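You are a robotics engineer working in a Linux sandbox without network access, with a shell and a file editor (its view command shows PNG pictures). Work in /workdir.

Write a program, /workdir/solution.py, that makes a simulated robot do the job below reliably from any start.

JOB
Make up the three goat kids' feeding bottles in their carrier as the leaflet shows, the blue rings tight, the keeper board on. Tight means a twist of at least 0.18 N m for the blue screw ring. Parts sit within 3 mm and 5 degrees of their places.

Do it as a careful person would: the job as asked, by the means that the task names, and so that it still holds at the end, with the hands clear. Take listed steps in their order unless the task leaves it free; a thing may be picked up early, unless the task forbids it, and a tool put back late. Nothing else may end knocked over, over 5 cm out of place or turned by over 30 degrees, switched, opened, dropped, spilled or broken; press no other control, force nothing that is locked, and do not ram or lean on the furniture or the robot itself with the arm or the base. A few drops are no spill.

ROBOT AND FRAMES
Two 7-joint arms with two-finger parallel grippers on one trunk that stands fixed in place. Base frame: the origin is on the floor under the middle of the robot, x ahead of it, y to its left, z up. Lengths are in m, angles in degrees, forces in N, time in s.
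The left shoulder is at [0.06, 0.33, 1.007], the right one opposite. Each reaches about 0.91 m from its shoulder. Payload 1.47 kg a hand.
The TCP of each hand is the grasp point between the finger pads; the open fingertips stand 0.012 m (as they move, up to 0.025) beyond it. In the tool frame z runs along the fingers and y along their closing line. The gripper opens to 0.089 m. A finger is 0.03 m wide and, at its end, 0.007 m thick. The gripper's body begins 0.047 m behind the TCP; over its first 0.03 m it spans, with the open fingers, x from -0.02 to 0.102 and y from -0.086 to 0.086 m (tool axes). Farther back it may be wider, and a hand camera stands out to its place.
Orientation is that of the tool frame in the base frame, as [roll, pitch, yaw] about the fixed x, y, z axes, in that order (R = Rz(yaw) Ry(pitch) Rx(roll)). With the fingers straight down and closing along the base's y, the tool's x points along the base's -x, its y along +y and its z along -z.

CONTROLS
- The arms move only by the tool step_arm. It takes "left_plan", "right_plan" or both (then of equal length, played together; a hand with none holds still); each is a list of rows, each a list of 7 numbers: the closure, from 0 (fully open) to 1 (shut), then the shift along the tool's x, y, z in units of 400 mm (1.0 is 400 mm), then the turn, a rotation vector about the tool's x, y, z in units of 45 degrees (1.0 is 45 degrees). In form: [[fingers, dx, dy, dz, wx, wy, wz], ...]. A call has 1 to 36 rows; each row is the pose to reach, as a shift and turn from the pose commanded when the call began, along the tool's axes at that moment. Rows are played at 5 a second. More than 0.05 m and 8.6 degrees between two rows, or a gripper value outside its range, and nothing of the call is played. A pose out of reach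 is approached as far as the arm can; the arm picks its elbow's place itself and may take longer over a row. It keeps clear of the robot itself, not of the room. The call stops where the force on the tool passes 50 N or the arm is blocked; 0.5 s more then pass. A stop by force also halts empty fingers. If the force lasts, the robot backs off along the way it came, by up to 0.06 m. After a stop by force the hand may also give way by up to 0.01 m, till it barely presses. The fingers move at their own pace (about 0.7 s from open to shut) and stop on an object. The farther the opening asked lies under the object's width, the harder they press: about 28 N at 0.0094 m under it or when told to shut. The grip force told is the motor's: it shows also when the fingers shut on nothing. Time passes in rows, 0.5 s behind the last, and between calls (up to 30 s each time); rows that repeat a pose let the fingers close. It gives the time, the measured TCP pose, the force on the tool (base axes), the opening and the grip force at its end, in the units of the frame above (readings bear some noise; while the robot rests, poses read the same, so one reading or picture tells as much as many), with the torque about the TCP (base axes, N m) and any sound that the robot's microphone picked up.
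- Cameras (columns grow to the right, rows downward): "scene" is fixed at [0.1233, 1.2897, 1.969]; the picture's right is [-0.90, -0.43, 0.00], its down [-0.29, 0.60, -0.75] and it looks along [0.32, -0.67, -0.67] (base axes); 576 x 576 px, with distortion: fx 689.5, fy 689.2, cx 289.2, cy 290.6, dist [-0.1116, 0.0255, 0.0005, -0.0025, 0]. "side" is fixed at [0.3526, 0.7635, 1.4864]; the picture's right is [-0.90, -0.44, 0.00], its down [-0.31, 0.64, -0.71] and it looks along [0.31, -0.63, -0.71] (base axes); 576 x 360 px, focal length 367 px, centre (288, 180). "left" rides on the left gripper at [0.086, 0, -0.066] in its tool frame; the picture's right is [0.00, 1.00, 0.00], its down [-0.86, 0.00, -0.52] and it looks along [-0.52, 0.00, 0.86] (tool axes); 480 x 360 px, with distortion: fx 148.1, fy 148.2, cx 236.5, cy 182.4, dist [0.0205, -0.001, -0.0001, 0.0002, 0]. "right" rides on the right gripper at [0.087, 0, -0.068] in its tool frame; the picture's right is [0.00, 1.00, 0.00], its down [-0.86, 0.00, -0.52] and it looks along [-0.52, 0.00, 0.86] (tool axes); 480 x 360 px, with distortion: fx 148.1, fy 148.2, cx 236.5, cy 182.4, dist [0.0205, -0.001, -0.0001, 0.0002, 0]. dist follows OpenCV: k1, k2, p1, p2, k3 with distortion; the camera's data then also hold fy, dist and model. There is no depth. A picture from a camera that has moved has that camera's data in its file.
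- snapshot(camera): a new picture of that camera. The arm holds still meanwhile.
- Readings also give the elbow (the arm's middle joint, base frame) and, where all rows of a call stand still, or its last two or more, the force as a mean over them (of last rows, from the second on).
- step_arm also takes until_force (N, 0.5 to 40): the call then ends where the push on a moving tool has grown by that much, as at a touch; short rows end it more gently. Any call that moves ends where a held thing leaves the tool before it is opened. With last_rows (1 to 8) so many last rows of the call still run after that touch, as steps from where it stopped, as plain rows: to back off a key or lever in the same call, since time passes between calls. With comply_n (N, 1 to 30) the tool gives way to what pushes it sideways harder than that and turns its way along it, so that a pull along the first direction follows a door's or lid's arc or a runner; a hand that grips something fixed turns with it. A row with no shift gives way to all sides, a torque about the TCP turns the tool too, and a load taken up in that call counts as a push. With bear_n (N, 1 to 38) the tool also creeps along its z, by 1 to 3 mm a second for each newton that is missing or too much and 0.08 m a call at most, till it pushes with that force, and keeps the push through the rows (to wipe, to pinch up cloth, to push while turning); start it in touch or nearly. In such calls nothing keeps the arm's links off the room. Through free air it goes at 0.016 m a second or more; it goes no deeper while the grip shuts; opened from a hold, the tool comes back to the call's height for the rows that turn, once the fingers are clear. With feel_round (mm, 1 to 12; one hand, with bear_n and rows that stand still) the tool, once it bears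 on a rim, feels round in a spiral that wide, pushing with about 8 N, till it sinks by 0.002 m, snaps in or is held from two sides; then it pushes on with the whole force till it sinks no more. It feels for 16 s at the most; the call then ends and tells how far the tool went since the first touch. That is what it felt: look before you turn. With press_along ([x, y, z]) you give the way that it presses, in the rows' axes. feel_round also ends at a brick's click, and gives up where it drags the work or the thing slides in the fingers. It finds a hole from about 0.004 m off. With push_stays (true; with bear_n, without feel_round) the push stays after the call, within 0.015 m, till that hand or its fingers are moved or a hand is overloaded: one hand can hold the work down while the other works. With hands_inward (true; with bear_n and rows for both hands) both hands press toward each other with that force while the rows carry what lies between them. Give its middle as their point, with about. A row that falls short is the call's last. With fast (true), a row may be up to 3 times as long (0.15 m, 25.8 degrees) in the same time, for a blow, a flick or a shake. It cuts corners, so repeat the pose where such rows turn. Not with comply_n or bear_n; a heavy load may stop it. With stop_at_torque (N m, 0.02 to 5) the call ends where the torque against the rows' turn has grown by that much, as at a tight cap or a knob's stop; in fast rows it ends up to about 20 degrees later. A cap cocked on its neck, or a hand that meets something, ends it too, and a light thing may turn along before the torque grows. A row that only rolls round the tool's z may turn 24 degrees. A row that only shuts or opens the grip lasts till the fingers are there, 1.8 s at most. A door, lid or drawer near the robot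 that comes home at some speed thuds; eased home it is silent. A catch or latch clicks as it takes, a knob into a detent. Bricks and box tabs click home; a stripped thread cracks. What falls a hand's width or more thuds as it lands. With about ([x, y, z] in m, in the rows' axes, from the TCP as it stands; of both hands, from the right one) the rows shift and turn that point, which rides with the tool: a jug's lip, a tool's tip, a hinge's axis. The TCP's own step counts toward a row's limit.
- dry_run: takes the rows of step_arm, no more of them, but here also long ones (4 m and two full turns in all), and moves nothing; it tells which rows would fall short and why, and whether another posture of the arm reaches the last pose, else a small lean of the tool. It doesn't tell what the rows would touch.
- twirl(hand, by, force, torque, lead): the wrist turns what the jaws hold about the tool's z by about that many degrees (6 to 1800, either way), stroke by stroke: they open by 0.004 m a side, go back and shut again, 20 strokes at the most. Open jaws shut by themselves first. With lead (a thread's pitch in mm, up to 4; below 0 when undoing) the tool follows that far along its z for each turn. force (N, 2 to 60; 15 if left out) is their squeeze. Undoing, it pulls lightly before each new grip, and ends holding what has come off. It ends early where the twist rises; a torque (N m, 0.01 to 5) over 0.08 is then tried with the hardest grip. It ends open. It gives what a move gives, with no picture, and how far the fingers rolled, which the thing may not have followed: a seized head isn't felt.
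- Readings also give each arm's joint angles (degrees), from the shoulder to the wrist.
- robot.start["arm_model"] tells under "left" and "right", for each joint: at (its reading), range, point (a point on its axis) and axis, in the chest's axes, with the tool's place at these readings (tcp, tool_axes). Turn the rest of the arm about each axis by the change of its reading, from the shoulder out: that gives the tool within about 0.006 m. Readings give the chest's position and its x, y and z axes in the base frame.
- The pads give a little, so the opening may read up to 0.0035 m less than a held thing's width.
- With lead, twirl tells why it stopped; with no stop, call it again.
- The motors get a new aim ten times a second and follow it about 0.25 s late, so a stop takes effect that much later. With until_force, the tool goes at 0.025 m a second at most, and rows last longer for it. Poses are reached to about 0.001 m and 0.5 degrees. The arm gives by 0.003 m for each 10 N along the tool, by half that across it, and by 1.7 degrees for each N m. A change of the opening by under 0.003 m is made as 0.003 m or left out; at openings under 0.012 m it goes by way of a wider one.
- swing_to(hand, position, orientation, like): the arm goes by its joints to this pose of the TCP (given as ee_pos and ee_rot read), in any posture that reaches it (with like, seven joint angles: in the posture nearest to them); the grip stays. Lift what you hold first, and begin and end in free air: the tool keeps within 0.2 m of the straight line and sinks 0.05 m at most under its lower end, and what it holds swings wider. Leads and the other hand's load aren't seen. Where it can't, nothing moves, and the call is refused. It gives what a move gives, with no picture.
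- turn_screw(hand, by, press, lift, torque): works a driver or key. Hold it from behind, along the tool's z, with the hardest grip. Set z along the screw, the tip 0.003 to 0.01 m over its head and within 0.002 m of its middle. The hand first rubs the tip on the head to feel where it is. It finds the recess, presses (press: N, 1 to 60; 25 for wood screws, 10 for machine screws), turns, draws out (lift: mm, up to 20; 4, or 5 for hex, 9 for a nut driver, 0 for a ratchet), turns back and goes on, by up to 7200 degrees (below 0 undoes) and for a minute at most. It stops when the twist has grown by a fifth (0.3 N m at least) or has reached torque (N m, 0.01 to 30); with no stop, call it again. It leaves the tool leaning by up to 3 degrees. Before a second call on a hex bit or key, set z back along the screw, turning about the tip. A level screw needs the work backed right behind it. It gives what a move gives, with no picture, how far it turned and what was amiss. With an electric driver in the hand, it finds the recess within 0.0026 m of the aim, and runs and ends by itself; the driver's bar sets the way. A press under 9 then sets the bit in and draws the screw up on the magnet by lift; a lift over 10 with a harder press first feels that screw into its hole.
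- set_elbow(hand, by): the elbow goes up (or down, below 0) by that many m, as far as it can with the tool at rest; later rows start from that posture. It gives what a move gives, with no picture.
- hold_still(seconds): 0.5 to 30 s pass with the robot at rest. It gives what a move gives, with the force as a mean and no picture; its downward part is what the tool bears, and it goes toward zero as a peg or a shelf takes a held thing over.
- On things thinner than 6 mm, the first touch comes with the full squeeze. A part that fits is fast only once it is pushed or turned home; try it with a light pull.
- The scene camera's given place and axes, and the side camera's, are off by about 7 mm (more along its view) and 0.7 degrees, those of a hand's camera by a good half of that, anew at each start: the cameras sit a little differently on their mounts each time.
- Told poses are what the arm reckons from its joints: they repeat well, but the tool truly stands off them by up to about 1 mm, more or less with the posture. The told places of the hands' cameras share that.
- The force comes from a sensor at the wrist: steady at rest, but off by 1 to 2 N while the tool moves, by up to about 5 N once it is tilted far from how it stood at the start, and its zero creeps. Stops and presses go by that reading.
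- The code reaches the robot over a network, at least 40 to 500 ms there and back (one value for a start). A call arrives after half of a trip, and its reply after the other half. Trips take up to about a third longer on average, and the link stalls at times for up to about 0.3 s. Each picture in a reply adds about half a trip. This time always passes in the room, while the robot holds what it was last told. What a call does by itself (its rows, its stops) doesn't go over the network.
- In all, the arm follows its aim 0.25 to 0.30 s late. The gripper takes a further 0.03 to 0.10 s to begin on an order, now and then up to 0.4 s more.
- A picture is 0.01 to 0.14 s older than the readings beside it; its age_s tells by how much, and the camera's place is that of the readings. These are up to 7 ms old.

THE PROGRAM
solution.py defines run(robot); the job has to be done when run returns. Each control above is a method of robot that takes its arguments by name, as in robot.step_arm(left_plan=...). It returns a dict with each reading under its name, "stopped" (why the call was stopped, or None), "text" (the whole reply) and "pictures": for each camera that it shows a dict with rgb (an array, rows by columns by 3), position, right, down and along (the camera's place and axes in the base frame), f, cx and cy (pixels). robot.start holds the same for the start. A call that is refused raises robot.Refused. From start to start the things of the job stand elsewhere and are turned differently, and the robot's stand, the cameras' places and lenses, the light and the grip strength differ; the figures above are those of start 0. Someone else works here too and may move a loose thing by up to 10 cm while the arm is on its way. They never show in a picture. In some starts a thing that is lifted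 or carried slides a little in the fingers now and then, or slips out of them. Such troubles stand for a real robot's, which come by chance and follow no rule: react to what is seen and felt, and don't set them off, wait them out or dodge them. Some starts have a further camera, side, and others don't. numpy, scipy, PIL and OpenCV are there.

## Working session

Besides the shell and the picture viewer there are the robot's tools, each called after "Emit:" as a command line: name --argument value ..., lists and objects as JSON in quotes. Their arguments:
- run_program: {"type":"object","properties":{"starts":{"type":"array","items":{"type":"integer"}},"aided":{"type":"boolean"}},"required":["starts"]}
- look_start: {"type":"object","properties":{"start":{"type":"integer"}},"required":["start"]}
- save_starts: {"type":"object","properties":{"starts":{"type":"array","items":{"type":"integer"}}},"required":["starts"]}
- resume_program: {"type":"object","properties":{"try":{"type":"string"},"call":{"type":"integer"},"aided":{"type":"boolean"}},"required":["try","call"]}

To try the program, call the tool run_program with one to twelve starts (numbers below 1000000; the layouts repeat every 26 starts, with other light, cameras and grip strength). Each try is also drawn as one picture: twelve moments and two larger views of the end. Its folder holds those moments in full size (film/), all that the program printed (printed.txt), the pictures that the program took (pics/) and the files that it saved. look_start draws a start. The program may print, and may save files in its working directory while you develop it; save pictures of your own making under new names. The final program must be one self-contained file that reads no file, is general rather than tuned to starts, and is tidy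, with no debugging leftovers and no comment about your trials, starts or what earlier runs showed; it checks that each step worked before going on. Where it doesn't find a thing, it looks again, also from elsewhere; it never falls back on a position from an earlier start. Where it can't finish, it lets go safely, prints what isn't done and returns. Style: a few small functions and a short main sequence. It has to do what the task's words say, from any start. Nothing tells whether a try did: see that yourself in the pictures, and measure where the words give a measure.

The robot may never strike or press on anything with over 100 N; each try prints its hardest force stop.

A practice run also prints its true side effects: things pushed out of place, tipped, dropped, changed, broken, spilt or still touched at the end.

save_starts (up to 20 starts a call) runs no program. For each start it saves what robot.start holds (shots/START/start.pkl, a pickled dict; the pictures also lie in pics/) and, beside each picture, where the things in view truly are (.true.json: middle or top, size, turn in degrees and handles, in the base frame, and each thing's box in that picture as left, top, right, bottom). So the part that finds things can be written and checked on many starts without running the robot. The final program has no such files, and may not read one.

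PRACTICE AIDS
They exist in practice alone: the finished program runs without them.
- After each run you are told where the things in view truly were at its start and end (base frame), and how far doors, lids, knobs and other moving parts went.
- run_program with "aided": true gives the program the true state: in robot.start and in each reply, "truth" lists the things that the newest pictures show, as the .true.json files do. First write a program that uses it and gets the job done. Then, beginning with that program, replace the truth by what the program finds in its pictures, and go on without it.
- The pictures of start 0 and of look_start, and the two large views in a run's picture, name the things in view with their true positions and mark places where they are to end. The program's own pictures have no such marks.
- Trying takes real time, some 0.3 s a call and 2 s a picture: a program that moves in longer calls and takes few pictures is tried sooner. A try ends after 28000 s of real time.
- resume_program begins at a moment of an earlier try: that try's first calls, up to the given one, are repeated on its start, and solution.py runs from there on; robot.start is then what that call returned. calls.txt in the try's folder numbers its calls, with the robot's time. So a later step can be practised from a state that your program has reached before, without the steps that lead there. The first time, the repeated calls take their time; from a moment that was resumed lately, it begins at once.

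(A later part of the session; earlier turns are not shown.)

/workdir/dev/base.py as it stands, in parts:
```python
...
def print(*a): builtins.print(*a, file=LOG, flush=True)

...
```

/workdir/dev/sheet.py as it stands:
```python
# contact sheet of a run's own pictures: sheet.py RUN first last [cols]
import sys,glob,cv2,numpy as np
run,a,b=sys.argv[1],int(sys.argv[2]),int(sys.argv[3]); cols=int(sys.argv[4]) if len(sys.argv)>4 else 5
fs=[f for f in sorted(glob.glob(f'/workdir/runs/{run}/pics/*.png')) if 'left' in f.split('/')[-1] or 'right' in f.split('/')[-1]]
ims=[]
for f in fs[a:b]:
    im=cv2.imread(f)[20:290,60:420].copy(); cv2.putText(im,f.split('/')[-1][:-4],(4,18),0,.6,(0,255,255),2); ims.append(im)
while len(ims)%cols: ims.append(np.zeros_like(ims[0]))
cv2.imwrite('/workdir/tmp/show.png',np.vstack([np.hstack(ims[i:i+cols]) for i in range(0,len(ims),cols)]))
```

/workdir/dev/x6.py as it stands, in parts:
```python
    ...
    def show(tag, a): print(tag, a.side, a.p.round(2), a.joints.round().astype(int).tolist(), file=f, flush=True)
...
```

Emit:
run_program --starts '[348,349,350,351,352,353,354,355,356,357,358,359]'

```text
start 348: the program ran to its end; ended at 782 s after 461 calls; force stops 0; side effects: none; picture: runs/076_start348/film.png
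truly, at the start (base frame, m): wooden bottle carrier middle [0.711, 0.188, 0.807], turned -96.0 degrees; square feeding bottle middle [0.597, 0.4, 0.799], turned -82.0 degrees; yellow flow valve middle [0.555, -0.058, 0.751], turned -70.0 degrees; red rubber teat middle [0.642, 0.008, 0.764], turned -92.0 degrees; square feeding bottle middle [0.587, 0.495, 0.799], turned -107.0 degrees; yellow flow valve middle [0.613, -0.056, 0.751], turned -79.0 degrees; red rubber teat middle [0.674, -0.098, 0.764], turned -116.0 degrees; square feeding bottle middle [0.807, 0.397, 0.799], turned -71.0 degrees; yellow flow valve middle [0.553, -0.173, 0.751], turned -110.0 degrees; red rubber teat middle [0.683, -0.163, 0.764], turned -62.0 degrees; dark keeper board middle [0.553, 0.147, 0.746], turned -90.0 degrees; blue screw ring middle [0.736, -0.038, 0.751], turned 4.0 degrees; blue screw ring middle [0.802, -0.135, 0.751], turned -12.0 degrees; blue screw ring middle [0.76, -0.242, 0.751], turned 28.0 degrees
truly, at the end (base frame, m): wooden bottle carrier middle [0.711, 0.188, 0.807], turned -97.0 degrees; square feeding bottle middle [0.711, 0.188, 0.814], turned -99.0 degrees; yellow flow valve middle [0.701, 0.104, 0.876], turned -51.0 degrees; red rubber teat middle [0.711, 0.188, 0.899], turned -81.0 degrees; square feeding bottle middle [0.702, 0.105, 0.814], turned -98.0 degrees; yellow flow valve middle [0.711, 0.188, 0.876], turned -59.0 degrees; red rubber teat middle [0.701, 0.105, 0.899], turned -102.0 degrees; square feeding bottle middle [0.721, 0.271, 0.814], turned -99.0 degrees; yellow flow valve middle [0.721, 0.272, 0.876], turned -75.0 degrees; red rubber teat middle [0.72, 0.272, 0.899], turned -36.0 degrees; dark keeper board middle [0.712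, 0.188, 0.862], turned -97.0 degrees; blue screw ring middle [0.702, 0.105, 0.87], turned -43.0 degrees; blue screw ring middle [0.711, 0.188, 0.87], turned 11.0 degrees; blue screw ring middle [0.721, 0.271, 0.87], turned 33.0 degrees

start 349: the program ran to its end; ended at 812 s after 461 calls; force stops 0; side effects: none; picture: runs/076_start349/film.png
truly, at the start (base frame, m): wooden bottle carrier middle [0.695, 0.189, 0.807], turned -84.0 degrees; square feeding bottle middle [0.617, 0.401, 0.799], turned -100.0 degrees; yellow flow valve middle [0.572, -0.005, 0.751], turned -63.0 degrees; red rubber teat middle [0.679, -0.058, 0.764], turned -101.0 degrees; square feeding bottle middle [0.622, 0.504, 0.799], turned -104.0 degrees; yellow flow valve middle [0.593, -0.12, 0.751], turned -70.0 degrees; red rubber teat middle [0.682, -0.125, 0.764], turned -69.0 degrees; square feeding bottle middle [0.718, 0.417, 0.799], turned -100.0 degrees; yellow flow valve middle [0.547, -0.194, 0.751], turned -82.0 degrees; red rubber teat middle [0.651, -0.212, 0.764], turned -63.0 degrees; dark keeper board middle [0.59, 0.193, 0.746], turned -92.0 degrees; blue screw ring middle [0.768, -0.038, 0.751], turned -2.0 degrees; blue screw ring middle [0.858, -0.168, 0.751], turned -22.0 degrees; blue screw ring middle [0.736, -0.191, 0.751], turned 5.0 degrees
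truly, at the end (base frame, m): wooden bottle carrier middle [0.695, 0.189, 0.807], turned -84.0 degrees; square feeding bottle middle [0.686, 0.272, 0.814], turned -86.0 degrees; yellow flow valve middle [0.695, 0.189, 0.876], turned -42.0 degrees; red rubber teat middle [0.704, 0.105, 0.899], turned -91.0 degrees; square feeding bottle middle [0.704, 0.105, 0.814], turned -86.0 degrees; yellow flow valve middle [0.686, 0.272, 0.876], turned -35.0 degrees; red rubber teat middle [0.695, 0.189, 0.899], turned -40.0 degrees; square feeding bottle middle [0.695, 0.189, 0.814], turned -86.0 degrees; yellow flow valve middle [0.704, 0.105, 0.876], turned -58.0 degrees; red rubber teat middle [0.686, 0.272, 0.899], turned -26.0 degrees; dark keeper board middle [0.696, 0.189, 0.862], turned -84.0 degrees; blue screw ring middle [0.704, 0.105, 0.87], turned -25.0 degrees; blue screw ring middle [0.686, 0.272, 0.87], turned -17.0 degrees; blue screw ring middle [0.695, 0.189, 0.87], turned 33.0 degrees

start 350: the program ran to its end; ended at 1047 s after 525 calls; force stops 0; side effects: none; picture: runs/076_start350/film.png
truly, at the start (base frame, m): wooden bottle carrier middle [0.735, 0.137, 0.807], turned -81.0 degrees; square feeding bottle middle [0.618, 0.389, 0.799], turned -55.0 degrees; yellow flow valve middle [0.57, -0.011, 0.751], turned -86.0 degrees; red rubber teat middle [0.662, -0.068, 0.764], turned -111.0 degrees; square feeding bottle middle [0.574, 0.495, 0.799], turned -85.0 degrees; yellow flow valve middle [0.562, -0.111, 0.751], turned -89.0 degrees; red rubber teat middle [0.689, -0.133, 0.764], turned -93.0 degrees; square feeding bottle middle [0.715, 0.394, 0.799], turned -100.0 degrees; yellow flow valve middle [0.627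, -0.131, 0.751], turned -57.0 degrees; red rubber teat middle [0.676, -0.244, 0.764], turned -87.0 degrees; dark keeper board middle [0.569, 0.175, 0.746], turned -94.0 degrees; blue screw ring middle [0.772, -0.075, 0.751], turned 12.0 degrees; blue screw ring middle [0.891, -0.132, 0.751], turned -32.0 degrees; blue screw ring middle [0.746, -0.218, 0.751], turned 2.0 degrees
truly, at the end (base frame, m): wooden bottle carrier middle [0.735, 0.137, 0.807], turned -81.0 degrees; square feeding bottle middle [0.748, 0.055, 0.814], turned -83.0 degrees; yellow flow valve middle [0.721, 0.22, 0.876], turned -64.0 degrees; red rubber teat middle [0.748, 0.055, 0.899], turned -110.0 degrees; square feeding bottle middle [0.735, 0.137, 0.814], turned -83.0 degrees; yellow flow valve middle [0.735, 0.138, 0.876], turned -70.0 degrees; red rubber teat middle [0.734, 0.138, 0.899], turned -78.0 degrees; square feeding bottle middle [0.721, 0.22, 0.814], turned -83.0 degrees; yellow flow valve middle [0.748, 0.055, 0.876], turned -43.0 degrees; red rubber teat middle [0.721, 0.221, 0.899], turned -52.0 degrees; dark keeper board middle [0.735, 0.138, 0.862], turned -81.0 degrees; blue screw ring middle [0.748, 0.055, 0.87], turned -5.0 degrees; blue screw ring middle [0.721, 0.22, 0.87], turned -12.0 degrees; blue screw ring middle [0.735, 0.137, 0.87], turned 37.0 degrees

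start 351: the program ran to its end; ended at 799 s after 492 calls; force stops 0; side effects: none; picture: runs/076_start351/film.png
truly, at the start (base frame, m): wooden bottle carrier middle [0.7, 0.16, 0.807], turned -89.0 degrees; square feeding bottle middle [0.585, 0.379, 0.799], turned -93.0 degrees; yellow flow valve middle [0.603, -0.048, 0.751], turned -87.0 degrees; red rubber teat middle [0.665, -0.061, 0.764], turned -101.0 degrees; square feeding bottle middle [0.587, 0.49, 0.799], turned -113.0 degrees; yellow flow valve middle [0.548, -0.124, 0.751], turned -78.0 degrees; red rubber teat middle [0.658, -0.123, 0.764], turned -65.0 degrees; square feeding bottle middle [0.685, 0.464, 0.799], turned -60.0 degrees; yellow flow valve middle [0.559, -0.193, 0.751], turned -72.0 degrees; red rubber teat middle [0.685, -0.2, 0.764], turned -113.0 degrees; dark keeper board middle [0.602, 0.147, 0.746], turned -89.0 degrees; blue screw ring middle [0.771, -0.101, 0.751], turned -24.0 degrees; blue screw ring middle [0.845, -0.029, 0.751], turned -9.0 degrees; blue screw ring middle [0.809, -0.235, 0.751], turned -12.0 degrees
truly, at the end (base frame, m): wooden bottle carrier middle [0.7, 0.16, 0.807], turned -89.0 degrees; square feeding bottle middle [0.7, 0.16, 0.814], turned -92.0 degrees; yellow flow valve middle [0.702, 0.075, 0.876], turned -74.0 degrees; red rubber teat middle [0.7, 0.159, 0.899], turned -85.0 degrees; square feeding bottle middle [0.699, 0.244, 0.814], turned -92.0 degrees; yellow flow valve middle [0.699, 0.244, 0.876], turned -43.0 degrees; red rubber teat middle [0.702, 0.075, 0.899], turned -51.0 degrees; square feeding bottle middle [0.701, 0.076, 0.814], turned -92.0 degrees; red rubber teat middle [0.699, 0.244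, 0.899], turned -79.0 degrees; dark keeper board middle [0.7, 0.16, 0.862], turned -89.0 degrees; blue screw ring middle [0.701, 0.076, 0.87], turned -48.0 degrees; blue screw ring middle [0.7, 0.16, 0.87], turned 13.0 degrees; blue screw ring middle [0.699, 0.244, 0.87], turned 3.0 degrees

start 352: the program ran to its end; ended at 1022 s after 506 calls; force stops 0; side effects: none; picture: runs/076_start352/film.png
truly, at the start (base frame, m): wooden bottle carrier middle [0.729, 0.185, 0.807], turned -89.0 degrees; square feeding bottle middle [0.621, 0.385, 0.799], turned -92.0 degrees; yellow flow valve middle [0.629, -0.077, 0.751], turned -105.0 degrees; red rubber teat middle [0.702, -0.017, 0.764], turned -73.0 degrees; square feeding bottle middle [0.568, 0.512, 0.799], turned -64.0 degrees; yellow flow valve middle [0.572, -0.017, 0.751], turned -108.0 degrees; red rubber teat middle [0.665, -0.141, 0.764], turned -81.0 degrees; square feeding bottle middle [0.833, 0.313, 0.799], turned -88.0 degrees; yellow flow valve middle [0.616, -0.248, 0.751], turned -115.0 degrees; red rubber teat middle [0.731, -0.23, 0.764], turned -122.0 degrees; dark keeper board middle [0.606, 0.168, 0.746], turned -101.0 degrees; blue screw ring middle [0.873, -0.044, 0.751], turned 22.0 degrees; blue screw ring middle [0.78, -0.03, 0.751], turned -17.0 degrees; blue screw ring middle [0.742, -0.147, 0.751], turned -21.0 degrees
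truly, at the end (base frame, m): wooden bottle carrier middle [0.729, 0.185, 0.807], turned -89.0 degrees; square feeding bottle middle [0.729, 0.185, 0.814], turned -91.0 degrees; yellow flow valve middle [0.731, 0.101, 0.876], turned -91.0 degrees; red rubber teat middle [0.731, 0.101, 0.899], turned -88.0 degrees; square feeding bottle middle [0.73, 0.101, 0.814], turned -91.0 degrees; yellow flow valve middle [0.729, 0.186, 0.876], turned -89.0 degrees; red rubber teat middle [0.729, 0.186, 0.899], turned -59.0 degrees; square feeding bottle middle [0.727, 0.269, 0.814], turned -91.0 degrees; yellow flow valve middle [0.727, 0.269, 0.876], turned -77.0 degrees; red rubber teat middle [0.727, 0.269, 0.899], turned -84.0 degrees; dark keeper board middle [0.729, 0.185, 0.862], turned -89.0 degrees; blue screw ring middle [0.727, 0.269, 0.87], turned 19.0 degrees; blue screw ring middle [0.729, 0.185, 0.87], turned -41.0 degrees; blue screw ring middle [0.73, 0.101, 0.87], turned -40.0 degrees

start 353: the program ran to its end; ended at 755 s after 480 calls; force stops 0; side effects: none; picture: runs/076_start353/film.png
truly, at the start (base frame, m): wooden bottle carrier middle [0.723, 0.135, 0.807], turned -69.0 degrees; square feeding bottle middle [0.573, 0.406, 0.799], turned -80.0 degrees; yellow flow valve middle [0.596, -0.067, 0.751], turned -70.0 degrees; red rubber teat middle [0.59, 0.004, 0.764], turned -73.0 degrees; square feeding bottle middle [0.652, 0.506, 0.799], turned -98.0 degrees; yellow flow valve middle [0.676, -0.071, 0.751], turned -82.0 degrees; red rubber teat middle [0.692, -0.137, 0.764], turned -109.0 degrees; square feeding bottle middle [0.793, 0.393, 0.799], turned -101.0 degrees; yellow flow valve middle [0.618,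 -0.13, 0.751], turned -63.0 degrees; red rubber teat middle [0.683, -0.21, 0.764], turned -99.0 degrees; dark keeper board middle [0.557, 0.202, 0.746], turned -87.0 degrees; blue screw ring middle [0.76, -0.073, 0.751], turned -24.0 degrees; blue screw ring middle [0.834, -0.176, 0.751], turned 5.0 degrees; blue screw ring middle [0.767, -0.252, 0.751], turned -5.0 degrees
truly, at the end (base frame, m): wooden bottle carrier middle [0.723, 0.135, 0.807], turned -69.0 degrees; square feeding bottle middle [0.753, 0.056, 0.814], turned -71.0 degrees; red rubber teat middle [0.754, 0.057, 0.899], turned -75.0 degrees; square feeding bottle middle [0.693, 0.213, 0.814], turned -71.0 degrees; yellow flow valve middle [0.753, 0.057, 0.876], turned -80.0 degrees; red rubber teat middle [0.723, 0.135, 0.899], turned -99.0 degrees; square feeding bottle middle [0.723, 0.135, 0.814], turned -71.0 degrees; red rubber teat middle [0.692, 0.214, 0.899], turned -77.0 degrees; dark keeper board middle [0.722, 0.134, 0.862], turned -69.0 degrees; blue screw ring middle [0.753, 0.056, 0.87], turned -61.0 degrees; blue screw ring middle [0.693, 0.213, 0.87], turned 30.0 degrees; blue screw ring middle [0.723, 0.135, 0.87], turned 34.0 degrees

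start 354: the program ran to its end; ended at 814 s after 478 calls; force stops 0; side effects: none; picture: runs/076_start354/film.png
truly, at the start (base frame, m): wooden bottle carrier middle [0.689, 0.142, 0.807], turned -88.0 degrees; square feeding bottle middle [0.597, 0.407, 0.799], turned -78.0 degrees; yellow flow valve middle [0.56, -0.063, 0.751], turned -114.0 degrees; red rubber teat middle [0.666, -0.069, 0.764], turned -71.0 degrees; square feeding bottle middle [0.6, 0.493, 0.799], turned -89.0 degrees; yellow flow valve middle [0.548, -0.133, 0.751], turned -96.0 degrees; red rubber teat middle [0.695, -0.141, 0.764], turned -105.0 degrees; square feeding bottle middle [0.68, 0.397, 0.799], turned -111.0 degrees; yellow flow valve middle [0.63, -0.254, 0.751], turned -106.0 degrees; red rubber teat middle [0.704, -0.214, 0.764], turned -90.0 degrees; dark keeper board middle [0.583, 0.124, 0.746], turned -86.0 degrees; blue screw ring middle [0.79, 0.01, 0.751], turned -7.0 degrees; blue screw ring middle [0.753, -0.061, 0.751], turned -17.0 degrees; blue screw ring middle [0.783, -0.227, 0.751], turned -5.0 degrees
truly, at the end (base frame, m): wooden bottle carrier middle [0.688, 0.142, 0.807], turned -88.0 degrees; square feeding bottle middle [0.691, 0.058, 0.814], turned -91.0 degrees; yellow flow valve middle [0.688, 0.142, 0.876], turned -96.0 degrees; red rubber teat middle [0.691, 0.057, 0.899], turned -73.0 degrees; square feeding bottle middle [0.688, 0.142, 0.814], turned -91.0 degrees; yellow flow valve middle [0.691, 0.058, 0.876], turned -80.0 degrees; red rubber teat middle [0.688, 0.142, 0.899], turned -88.0 degrees; square feeding bottle middle [0.686, 0.226, 0.814], turned -91.0 degrees; yellow flow valve middle [0.685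, 0.226, 0.876], turned -72.0 degrees; red rubber teat middle [0.686, 0.226, 0.899], turned -55.0 degrees; dark keeper board middle [0.688, 0.142, 0.862], turned -88.0 degrees; blue screw ring middle [0.691, 0.058, 0.87], turned -11.0 degrees; blue screw ring middle [0.688, 0.142, 0.87], turned -23.0 degrees; blue screw ring middle [0.686, 0.226, 0.87], turned -31.0 degrees

start 355: the program ran to its end; ended at 892 s after 511 calls; force stops 0; side effects: none; picture: runs/076_start355/film.png
truly, at the start (base frame, m): wooden bottle carrier middle [0.735, 0.159, 0.807], turned -83.0 degrees; square feeding bottle middle [0.563, 0.41, 0.799], turned -79.0 degrees; yellow flow valve middle [0.665, -0.111, 0.751], turned -92.0 degrees; red rubber teat middle [0.665, -0.026, 0.764], turned -68.0 degrees; square feeding bottle middle [0.732, 0.538, 0.799], turned -101.0 degrees; yellow flow valve middle [0.576, -0.133, 0.751], turned -107.0 degrees; red rubber teat middle [0.732, -0.16, 0.764], turned -107.0 degrees; square feeding bottle middle [0.724, 0.411, 0.799], turned -81.0 degrees; yellow flow valve middle [0.591, -0.248, 0.751], turned -80.0 degrees; red rubber teat middle [0.693, -0.23, 0.764], turned -100.0 degrees; dark keeper board middle [0.563, 0.14, 0.746], turned -96.0 degrees; blue screw ring middle [0.751, -0.061, 0.751], turned -12.0 degrees; blue screw ring middle [0.84, -0.125, 0.751], turned 37.0 degrees; blue screw ring middle [0.826, -0.215, 0.751], turned 5.0 degrees
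truly, at the end (base frame, m): wooden bottle carrier middle [0.735, 0.159, 0.807], turned -83.0 degrees; square feeding bottle middle [0.745, 0.076, 0.814], turned -86.0 degrees; yellow flow valve middle [0.735, 0.159, 0.876], turned -73.0 degrees; red rubber teat middle [0.744, 0.075, 0.899], turned -62.0 degrees; square feeding bottle middle [0.725, 0.242, 0.814], turned -86.0 degrees; yellow flow valve middle [0.744, 0.075, 0.876], turned -86.0 degrees; red rubber teat middle [0.735, 0.159, 0.899], turned -90.0 degrees; square feeding bottle middle [0.735, 0.159, 0.814], turned -85.0 degrees; yellow flow valve middle [0.725, 0.243, 0.876], turned -42.0 degrees; red rubber teat middle [0.724, 0.243, 0.899], turned -64.0 degrees; dark keeper board middle [0.735, 0.16, 0.862], turned -83.0 degrees; blue screw ring middle [0.745, 0.076, 0.87], turned -58.0 degrees; blue screw ring middle [0.725, 0.242, 0.87], turned 46.0 degrees; blue screw ring middle [0.735, 0.159, 0.87], turned 43.0 degrees

start 356: the program ran to its end; ended at 825 s after 497 calls; force stops 0; side effects: none; picture: runs/076_start356/film.png
truly, at the start (base frame, m): wooden bottle carrier middle [0.718, 0.147, 0.807], turned -103.0 degrees; square feeding bottle middle [0.562, 0.378, 0.799], turned -98.0 degrees; yellow flow valve middle [0.568, -0.041, 0.751], turned -77.0 degrees; red rubber teat middle [0.648, -0.066, 0.764], turned -111.0 degrees; square feeding bottle middle [0.641, 0.533, 0.799], turned -71.0 degrees; yellow flow valve middle [0.58, -0.131, 0.751], turned -93.0 degrees; red rubber teat middle [0.678, -0.133, 0.764], turned -97.0 degrees; square feeding bottle middle [0.713, 0.391, 0.799], turned -75.0 degrees; yellow flow valve middle [0.641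, -0.262, 0.751], turned -86.0 degrees; red rubber teat middle [0.725, -0.25, 0.764], turned -89.0 degrees; dark keeper board middle [0.571, 0.168, 0.746], turned -80.0 degrees; blue screw ring middle [0.761, -0.082, 0.751], turned -5.0 degrees; blue screw ring middle [0.84, -0.138, 0.751], turned 8.0 degrees; blue screw ring middle [0.855, -0.214, 0.751], turned -2.0 degrees
truly, at the end (base frame, m): wooden bottle carrier middle [0.718, 0.147, 0.807], turned -103.0 degrees; square feeding bottle middle [0.699, 0.065, 0.814], turned -105.0 degrees; yellow flow valve middle [0.718, 0.147, 0.876], turned -63.0 degrees; red rubber teat middle [0.7, 0.065, 0.899], turned -110.0 degrees; square feeding bottle middle [0.718, 0.147, 0.814], turned -105.0 degrees; yellow flow valve middle [0.699, 0.065, 0.876], turned -79.0 degrees; red rubber teat middle [0.718, 0.147, 0.899], turned -77.0 degrees; square feeding bottle middle [0.737, 0.229, 0.814], turned -105.0 degrees; yellow flow valve middle [0.736, 0.23, 0.876], turned -50.0 degrees; red rubber teat middle [0.737, 0.229, 0.899], turned -51.0 degrees; dark keeper board middle [0.719, 0.148, 0.862], turned -103.0 degrees; blue screw ring middle [0.699, 0.065, 0.87], turned -6.0 degrees; blue screw ring middle [0.718, 0.147, 0.87], turned 39.0 degrees; blue screw ring middle [0.737, 0.229, 0.87], turned 2.0 degrees

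start 357: the program ran to its end; ended at 968 s after 549 calls; force stops 0; side effects: none; picture: runs/076_start357/film.png
truly, at the start (base frame, m): wooden bottle carrier middle [0.705, 0.191, 0.807], turned -90.0 degrees; square feeding bottle middle [0.55, 0.399, 0.799], turned -87.0 degrees; yellow flow valve middle [0.651, -0.078, 0.751], turned -72.0 degrees; red rubber teat middle [0.611, -0.009, 0.764], turned -62.0 degrees; square feeding bottle middle [0.66, 0.529, 0.799], turned -110.0 degrees; yellow flow valve middle [0.654, -0.171, 0.751], turned -67.0 degrees; red rubber teat middle [0.724, -0.098, 0.764], turned -94.0 degrees; square feeding bottle middle [0.72, 0.386, 0.799], turned -91.0 degrees; yellow flow valve middle [0.59, -0.207, 0.751], turned -59.0 degrees; red rubber teat middle [0.768, -0.242, 0.764], turned -70.0 degrees; dark keeper board middle [0.596, 0.186, 0.746], turned -84.0 degrees; blue screw ring middle [0.767, 0.001, 0.751], turned 9.0 degrees; blue screw ring middle [0.901, -0.115, 0.751], turned 17.0 degrees; blue screw ring middle [0.83, -0.066, 0.751], turned 0.0 degrees
truly, at the end (base frame, m): wooden bottle carrier middle [0.705, 0.191, 0.807], turned -90.0 degrees; square feeding bottle middle [0.705, 0.191, 0.814], turned -93.0 degrees; yellow flow valve middle [0.704, 0.107, 0.876], turned -62.0 degrees; red rubber teat middle [0.704, 0.108, 0.899], turned -57.0 degrees; square feeding bottle middle [0.704, 0.107, 0.814], turned -92.0 degrees; yellow flow valve middle [0.705, 0.275, 0.876], turned -33.0 degrees; red rubber teat middle [0.705, 0.191, 0.899], turned -91.0 degrees; square feeding bottle middle [0.705, 0.275, 0.814], turned -93.0 degrees; yellow flow valve middle [0.705,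 0.191, 0.876], turned -32.0 degrees; red rubber teat middle [0.705, 0.274, 0.899], turned -32.0 degrees; dark keeper board middle [0.705, 0.191, 0.862], turned -90.0 degrees; blue screw ring middle [0.705, 0.191, 0.87], turned 0.0 degrees; blue screw ring middle [0.705, 0.275, 0.87], turned 17.0 degrees; blue screw ring middle [0.704, 0.107, 0.87], turned -17.0 degrees

start 358: the program ran to its end; ended at 804 s after 465 calls; force stops 0; side effects: none; picture: runs/076_start358/film.png
truly, at the start (base frame, m): wooden bottle carrier middle [0.675, 0.158, 0.807], turned -89.0 degrees; square feeding bottle middle [0.606, 0.36, 0.799], turned -74.0 degrees; yellow flow valve middle [0.565, -0.064, 0.751], turned -78.0 degrees; red rubber teat middle [0.673, -0.069, 0.764], turned -100.0 degrees; square feeding bottle middle [0.573, 0.497, 0.799], turned -101.0 degrees; yellow flow valve middle [0.547, -0.136, 0.751], turned -108.0 degrees; red rubber teat middle [0.728, -0.165, 0.764], turned -86.0 degrees; square feeding bottle middle [0.715, 0.381, 0.799], turned -54.0 degrees; yellow flow valve middle [0.606, -0.168, 0.751], turned -90.0 degrees; red rubber teat middle [0.666, -0.15, 0.764], turned -102.0 degrees; dark keeper board middle [0.576, 0.141, 0.746], turned -91.0 degrees; blue screw ring middle [0.804, -0.004, 0.751], turned -9.0 degrees; blue screw ring middle [0.756, -0.07, 0.751], turned -5.0 degrees; blue screw ring middle [0.734, -0.242, 0.751], turned 6.0 degrees
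truly, at the end (base frame, m): wooden bottle carrier middle [0.675, 0.158, 0.807], turned -89.0 degrees; square feeding bottle middle [0.675, 0.158, 0.814], turned -91.0 degrees; yellow flow valve middle [0.675, 0.158, 0.876], turned -57.0 degrees; red rubber teat middle [0.677, 0.074, 0.899], turned -88.0 degrees; square feeding bottle middle [0.673, 0.242, 0.814], turned -91.0 degrees; yellow flow valve middle [0.677, 0.074, 0.876], turned -93.0 degrees; red rubber teat middle [0.674, 0.242, 0.899], turned -64.0 degrees; square feeding bottle middle [0.677, 0.074, 0.814], turned -91.0 degrees; yellow flow valve middle [0.673, 0.242, 0.876], turned -61.0 degrees; red rubber teat middle [0.675, 0.158, 0.899], turned -87.0 degrees; dark keeper board middle [0.676, 0.158, 0.862], turned -89.0 degrees; blue screw ring middle [0.675, 0.158, 0.87], turned 12.0 degrees; blue screw ring middle [0.677, 0.074, 0.87], turned -47.0 degrees; blue screw ring middle [0.673, 0.242, 0.87], turned 9.0 degrees

start 359: the program ran to its end; ended at 977 s after 475 calls; force stops 0; side effects: none; picture: runs/076_start359/film.png
truly, at the start (base frame, m): wooden bottle carrier middle [0.691, 0.148, 0.807], turned -87.0 degrees; square feeding bottle middle [0.561, 0.369, 0.799], turned -98.0 degrees; yellow flow valve middle [0.569, -0.069, 0.751], turned -104.0 degrees; red rubber teat middle [0.681, -0.04, 0.764], turned -105.0 degrees; square feeding bottle middle [0.63, 0.53, 0.799], turned -85.0 degrees; yellow flow valve middle [0.648, -0.11, 0.751], turned -101.0 degrees; red rubber teat middle [0.709, -0.129, 0.764], turned -94.0 degrees; square feeding bottle middle [0.642, 0.436, 0.799], turned -66.0 degrees; yellow flow valve middle [0.577, -0.165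, 0.751], turned -96.0 degrees; red rubber teat middle [0.703, -0.234, 0.764], turned -58.0 degrees; dark keeper board middle [0.572, 0.15, 0.746], turned -86.0 degrees; blue screw ring middle [0.81, -0.019, 0.751], turned -15.0 degrees; blue screw ring middle [0.767, -0.103, 0.751], turned 7.0 degrees; blue screw ring middle [0.856, -0.22, 0.751], turned 22.0 degrees
truly, at the end (base frame, m): wooden bottle carrier middle [0.691, 0.148, 0.807], turned -87.0 degrees; square feeding bottle middle [0.691, 0.148, 0.814], turned -90.0 degrees; yellow flow valve middle [0.691, 0.149, 0.876], turned -85.0 degrees; red rubber teat middle [0.691, 0.149, 0.899], turned -155.0 degrees; square feeding bottle middle [0.687, 0.232, 0.814], turned -90.0 degrees; yellow flow valve middle [0.695, 0.064, 0.876], turned -91.0 degrees; red rubber teat middle [0.695, 0.064, 0.899], turned -86.0 degrees; square feeding bottle middle [0.695, 0.064, 0.814], turned -90.0 degrees; yellow flow valve middle [0.687, 0.232, 0.876], turned -62.0 degrees; red rubber teat middle [0.688, 0.232, 0.899], turned -22.0 degrees; dark keeper board middle [0.692, 0.148, 0.862], turned -87.0 degrees; blue screw ring middle [0.691, 0.148, 0.87], turned 6.0 degrees; blue screw ring middle [0.695, 0.064, 0.87], turned -29.0 degrees; blue screw ring middle [0.687, 0.232, 0.87], turned 33.0 degrees
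```

```bash
cd /workdir; cmp solution.py runs/076_start359/solution.py && cat src/*.py | cmp - solution.py && echo same; for d in runs/076_*; do echo $d $(ls $d/pics/*.png | wc -l) "$(cat $d/printed.txt)" $(ls $d/pics | grep png | sed 's/.*_//; s/.png//' | cut -c1 | tr -d '\n'); done; python - <<'EOF'
import cv2,numpy as np,glob
rows=[]
for s in (351,353):
    fs=sorted(glob.glob(f'/workdir/runs/076_start{s}/film/*.png')); print([f.split('/')[-1] for f in fs])
    ims=[cv2.imread(f) for f in (fs[3],fs[4],fs[-1])]; print(ims[0].shape)
    rows.append(np.hstack([cv2.resize(i,(600,int(600*i.shape[0]/i.shape[1]))) for i in ims]))
cv2.imwrite('/workdir/tmp/show2.png',np.vstack(rows))
EOF
python dev/sheet.py 076_start353 23 43 5
```

```text
same
runs/076_start348 68  lrssrrrrllllllllllllllllllllllllllllllllllllllllllllrrrlllrrrlllllll
runs/076_start349 69  lrssrrrrllllllllllllllllllllllllllllllllllllllllllllrrrlllrrrllllllll
runs/076_start350 75  lrssrrrrlllllllllllllllllllllllllllllllllllllrrrrllllrrrlllrrrlllrrrlllllll
runs/076_start351 74  lrssrrrrlllllllllllllllllllllllllllllllllllllllllllrrrlllrrrlllrrrllllllll
runs/076_start352 79  lrssrrrrllllllllllllllllrrrrllllllllllllllllllllllllllllrrrllllllllllrrrlllllll
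runs/076_start353 68  lrssrrrrllllllllllllllllllllllllllllllllllllllllllllrrrlllrrrlllllll
runs/076_start354 72  lrssrrrrllllllllllllllllllllllllllllllllllllllllrrrllllllllllrrrllllllll
runs/076_start355 71  lrssrrrrlllllllllllllllllllllllllllllllllllllrrrlllllllrrrlllrrrlllllll
runs/076_start356 73  lrssrrrrlllllllllllllllllllllllllllllllllllllllrrrlllllllrrrlllrrrlllllll
runs/076_start357 86  lrssrrrrllllllllllllllllllllllllllllllllllllllllrrrrllllrrrllllrrrlllrrrlllrrrllllllll
runs/076_start358 69  lrssrrrrllllllllllllllllllllllllllllllllllllllllllllrrrlllrrrllllllll
runs/076_start359 71  lrssrrrrlllllllllllllllllllllllllllllllllllllrrrlllllllrrrlllrrrlllllll
['00_0s.png', '01_25s.png', '02_79s.png', '03_110s.png', '04_147s.png', '05_192s.png', '06_271s.png', '07_337s.png', '08_416s.png', '09_518s.png', '10_716s.png', '11_799s.png']
(400, 640, 3)
['00_0s.png', '01_24s.png', '02_77s.png', '03_110s.png', '04_145s.png', '05_181s.png', '06_251s.png', '07_313s.png', '08_388s.png', '09_482s.png', '10_663s.png', '11_755s.png']
(400, 640, 3)
```

View /workdir/tmp/show.png

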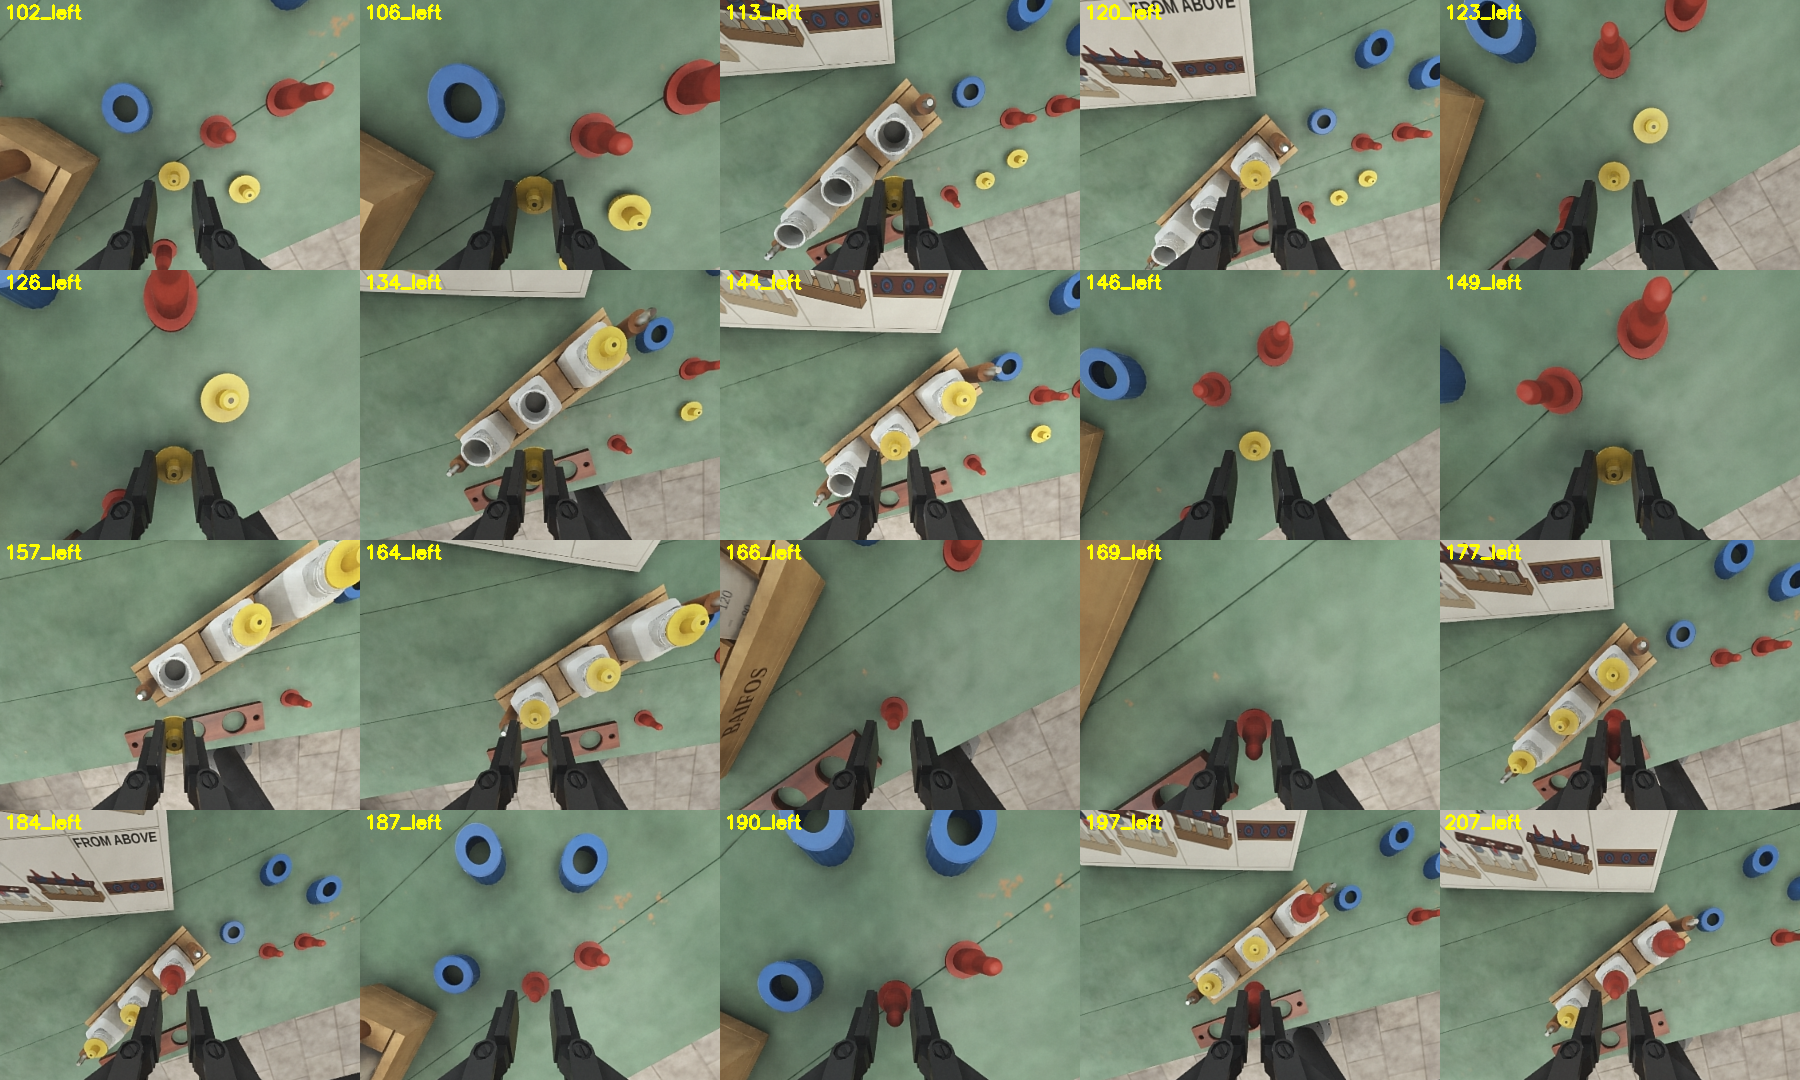

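```bash
cd /workdir && python - <<'EOF'
import cv2,numpy as np,glob
def get(s,idx):
    fs=sorted(glob.glob(f'/workdir/runs/076_start{s}/pics/*.png')); out=[]
    for i in idx:
        im=cv2.imread(fs[i])[20:290,80:400].copy(); cv2.putText(im,f'{s} '+fs[i].split('/')[-1][:-4],(4,18),0,.6,(0,255,255),2); out.append(im)
    return np.hstack(out)
cv2.imwrite('/workdir/tmp/show.png',np.vstack([get(351,range(36,42)),get(350,(37,38,39,40,42,49)),get(352,(15,16,17,18,21,28)),get(357,(40,41,42,43,45,52)),get(357,range(53,59))]))
EOF
```

```text
(no output)
```

View /workdir/tmp/show.png

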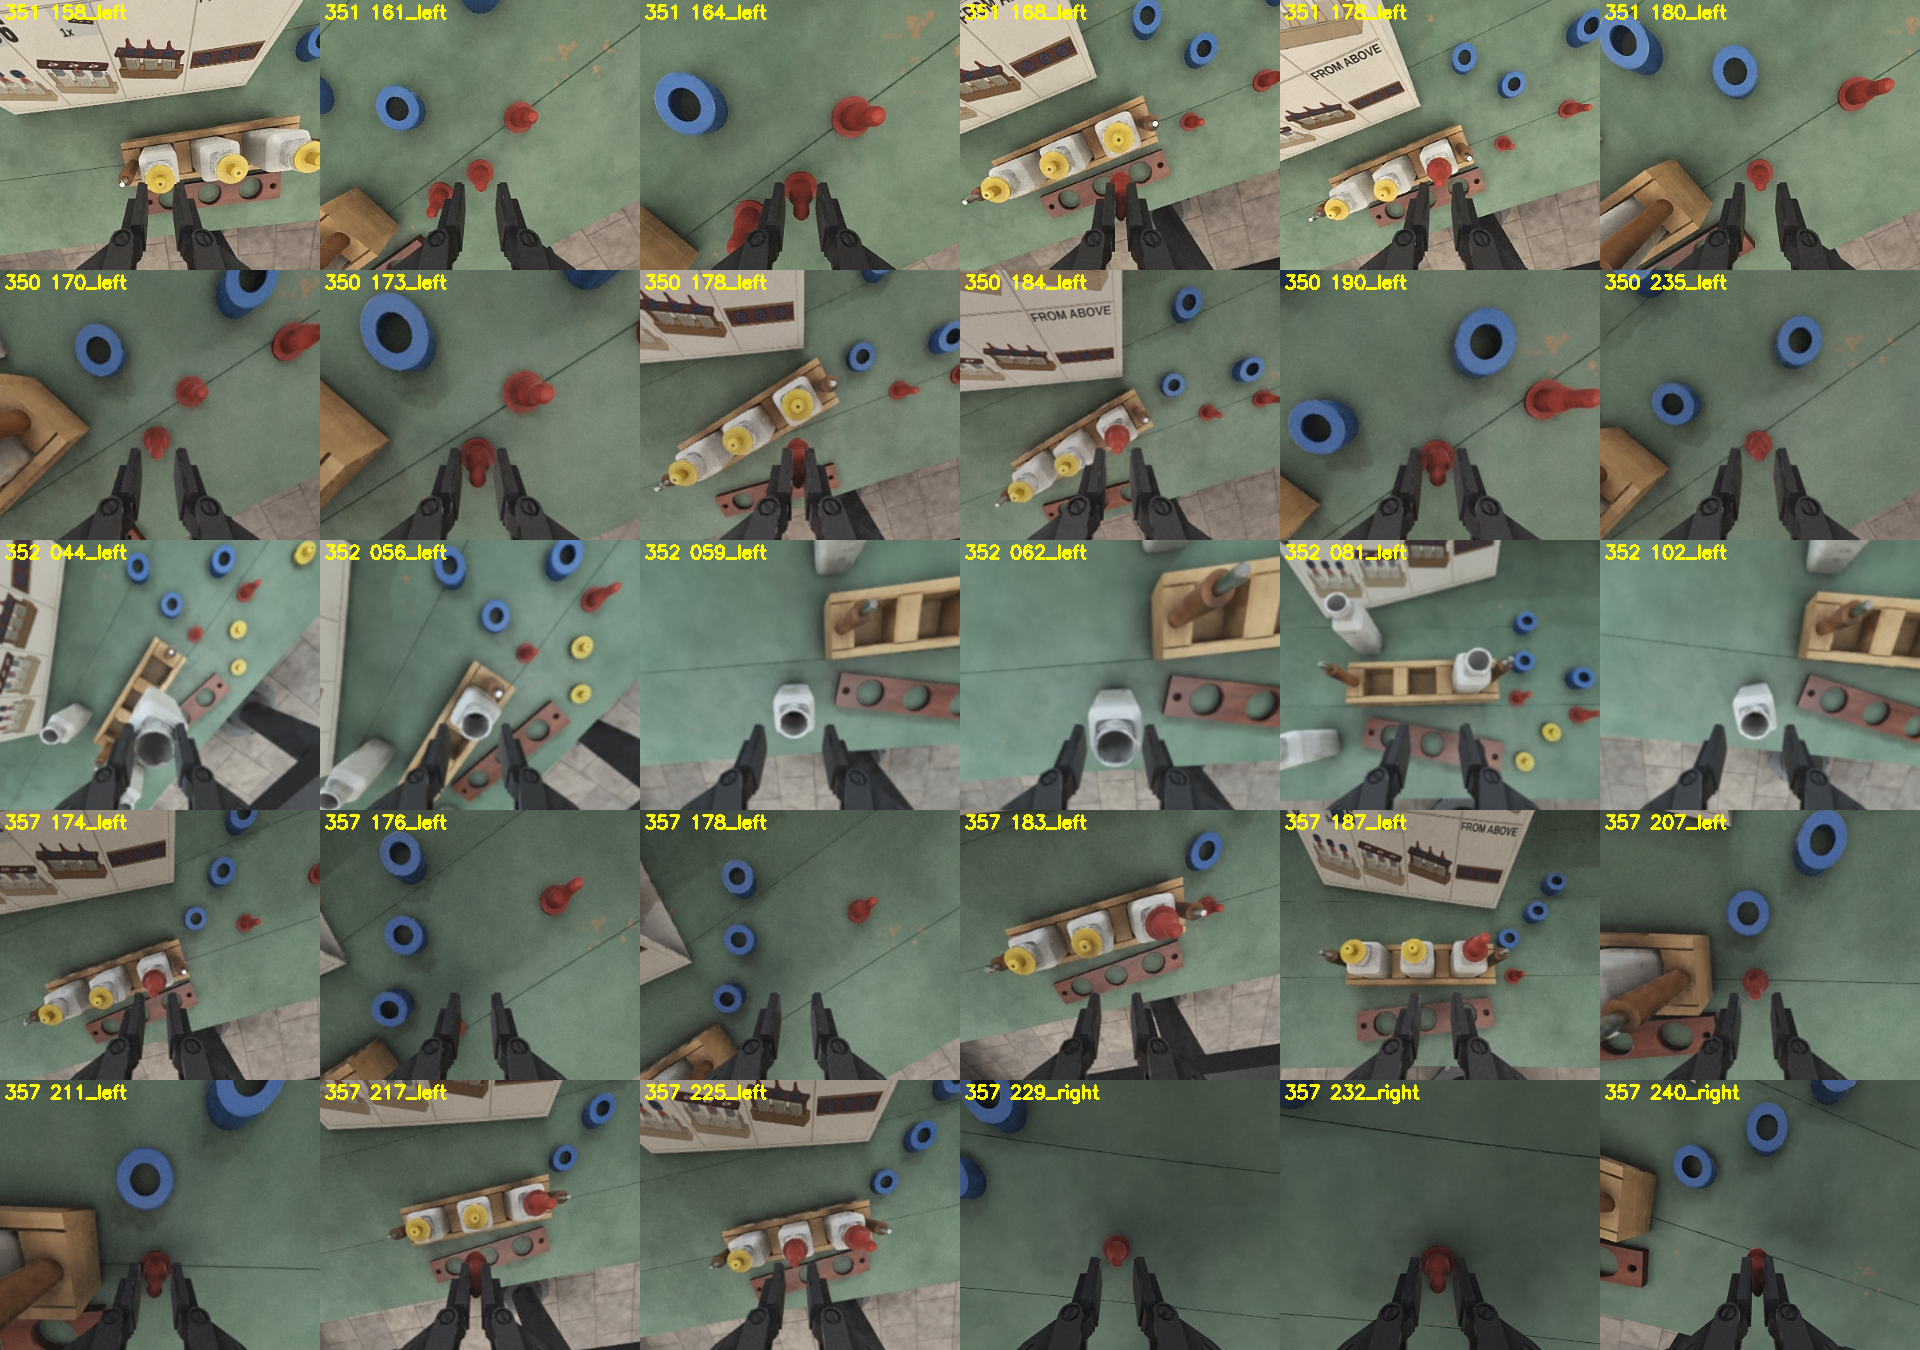

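View /workdir/runs/076_start357/film.png

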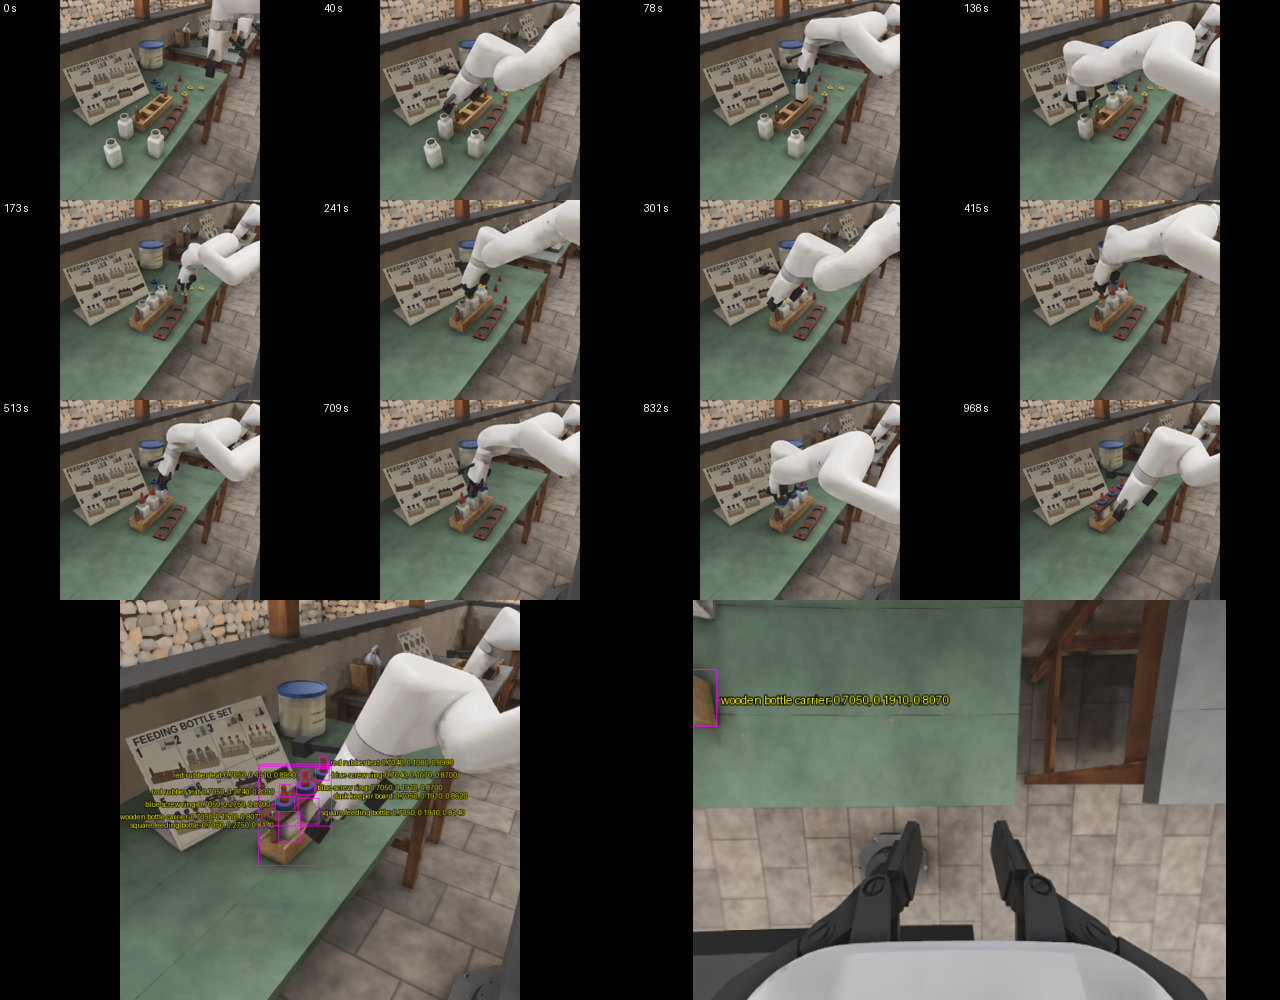

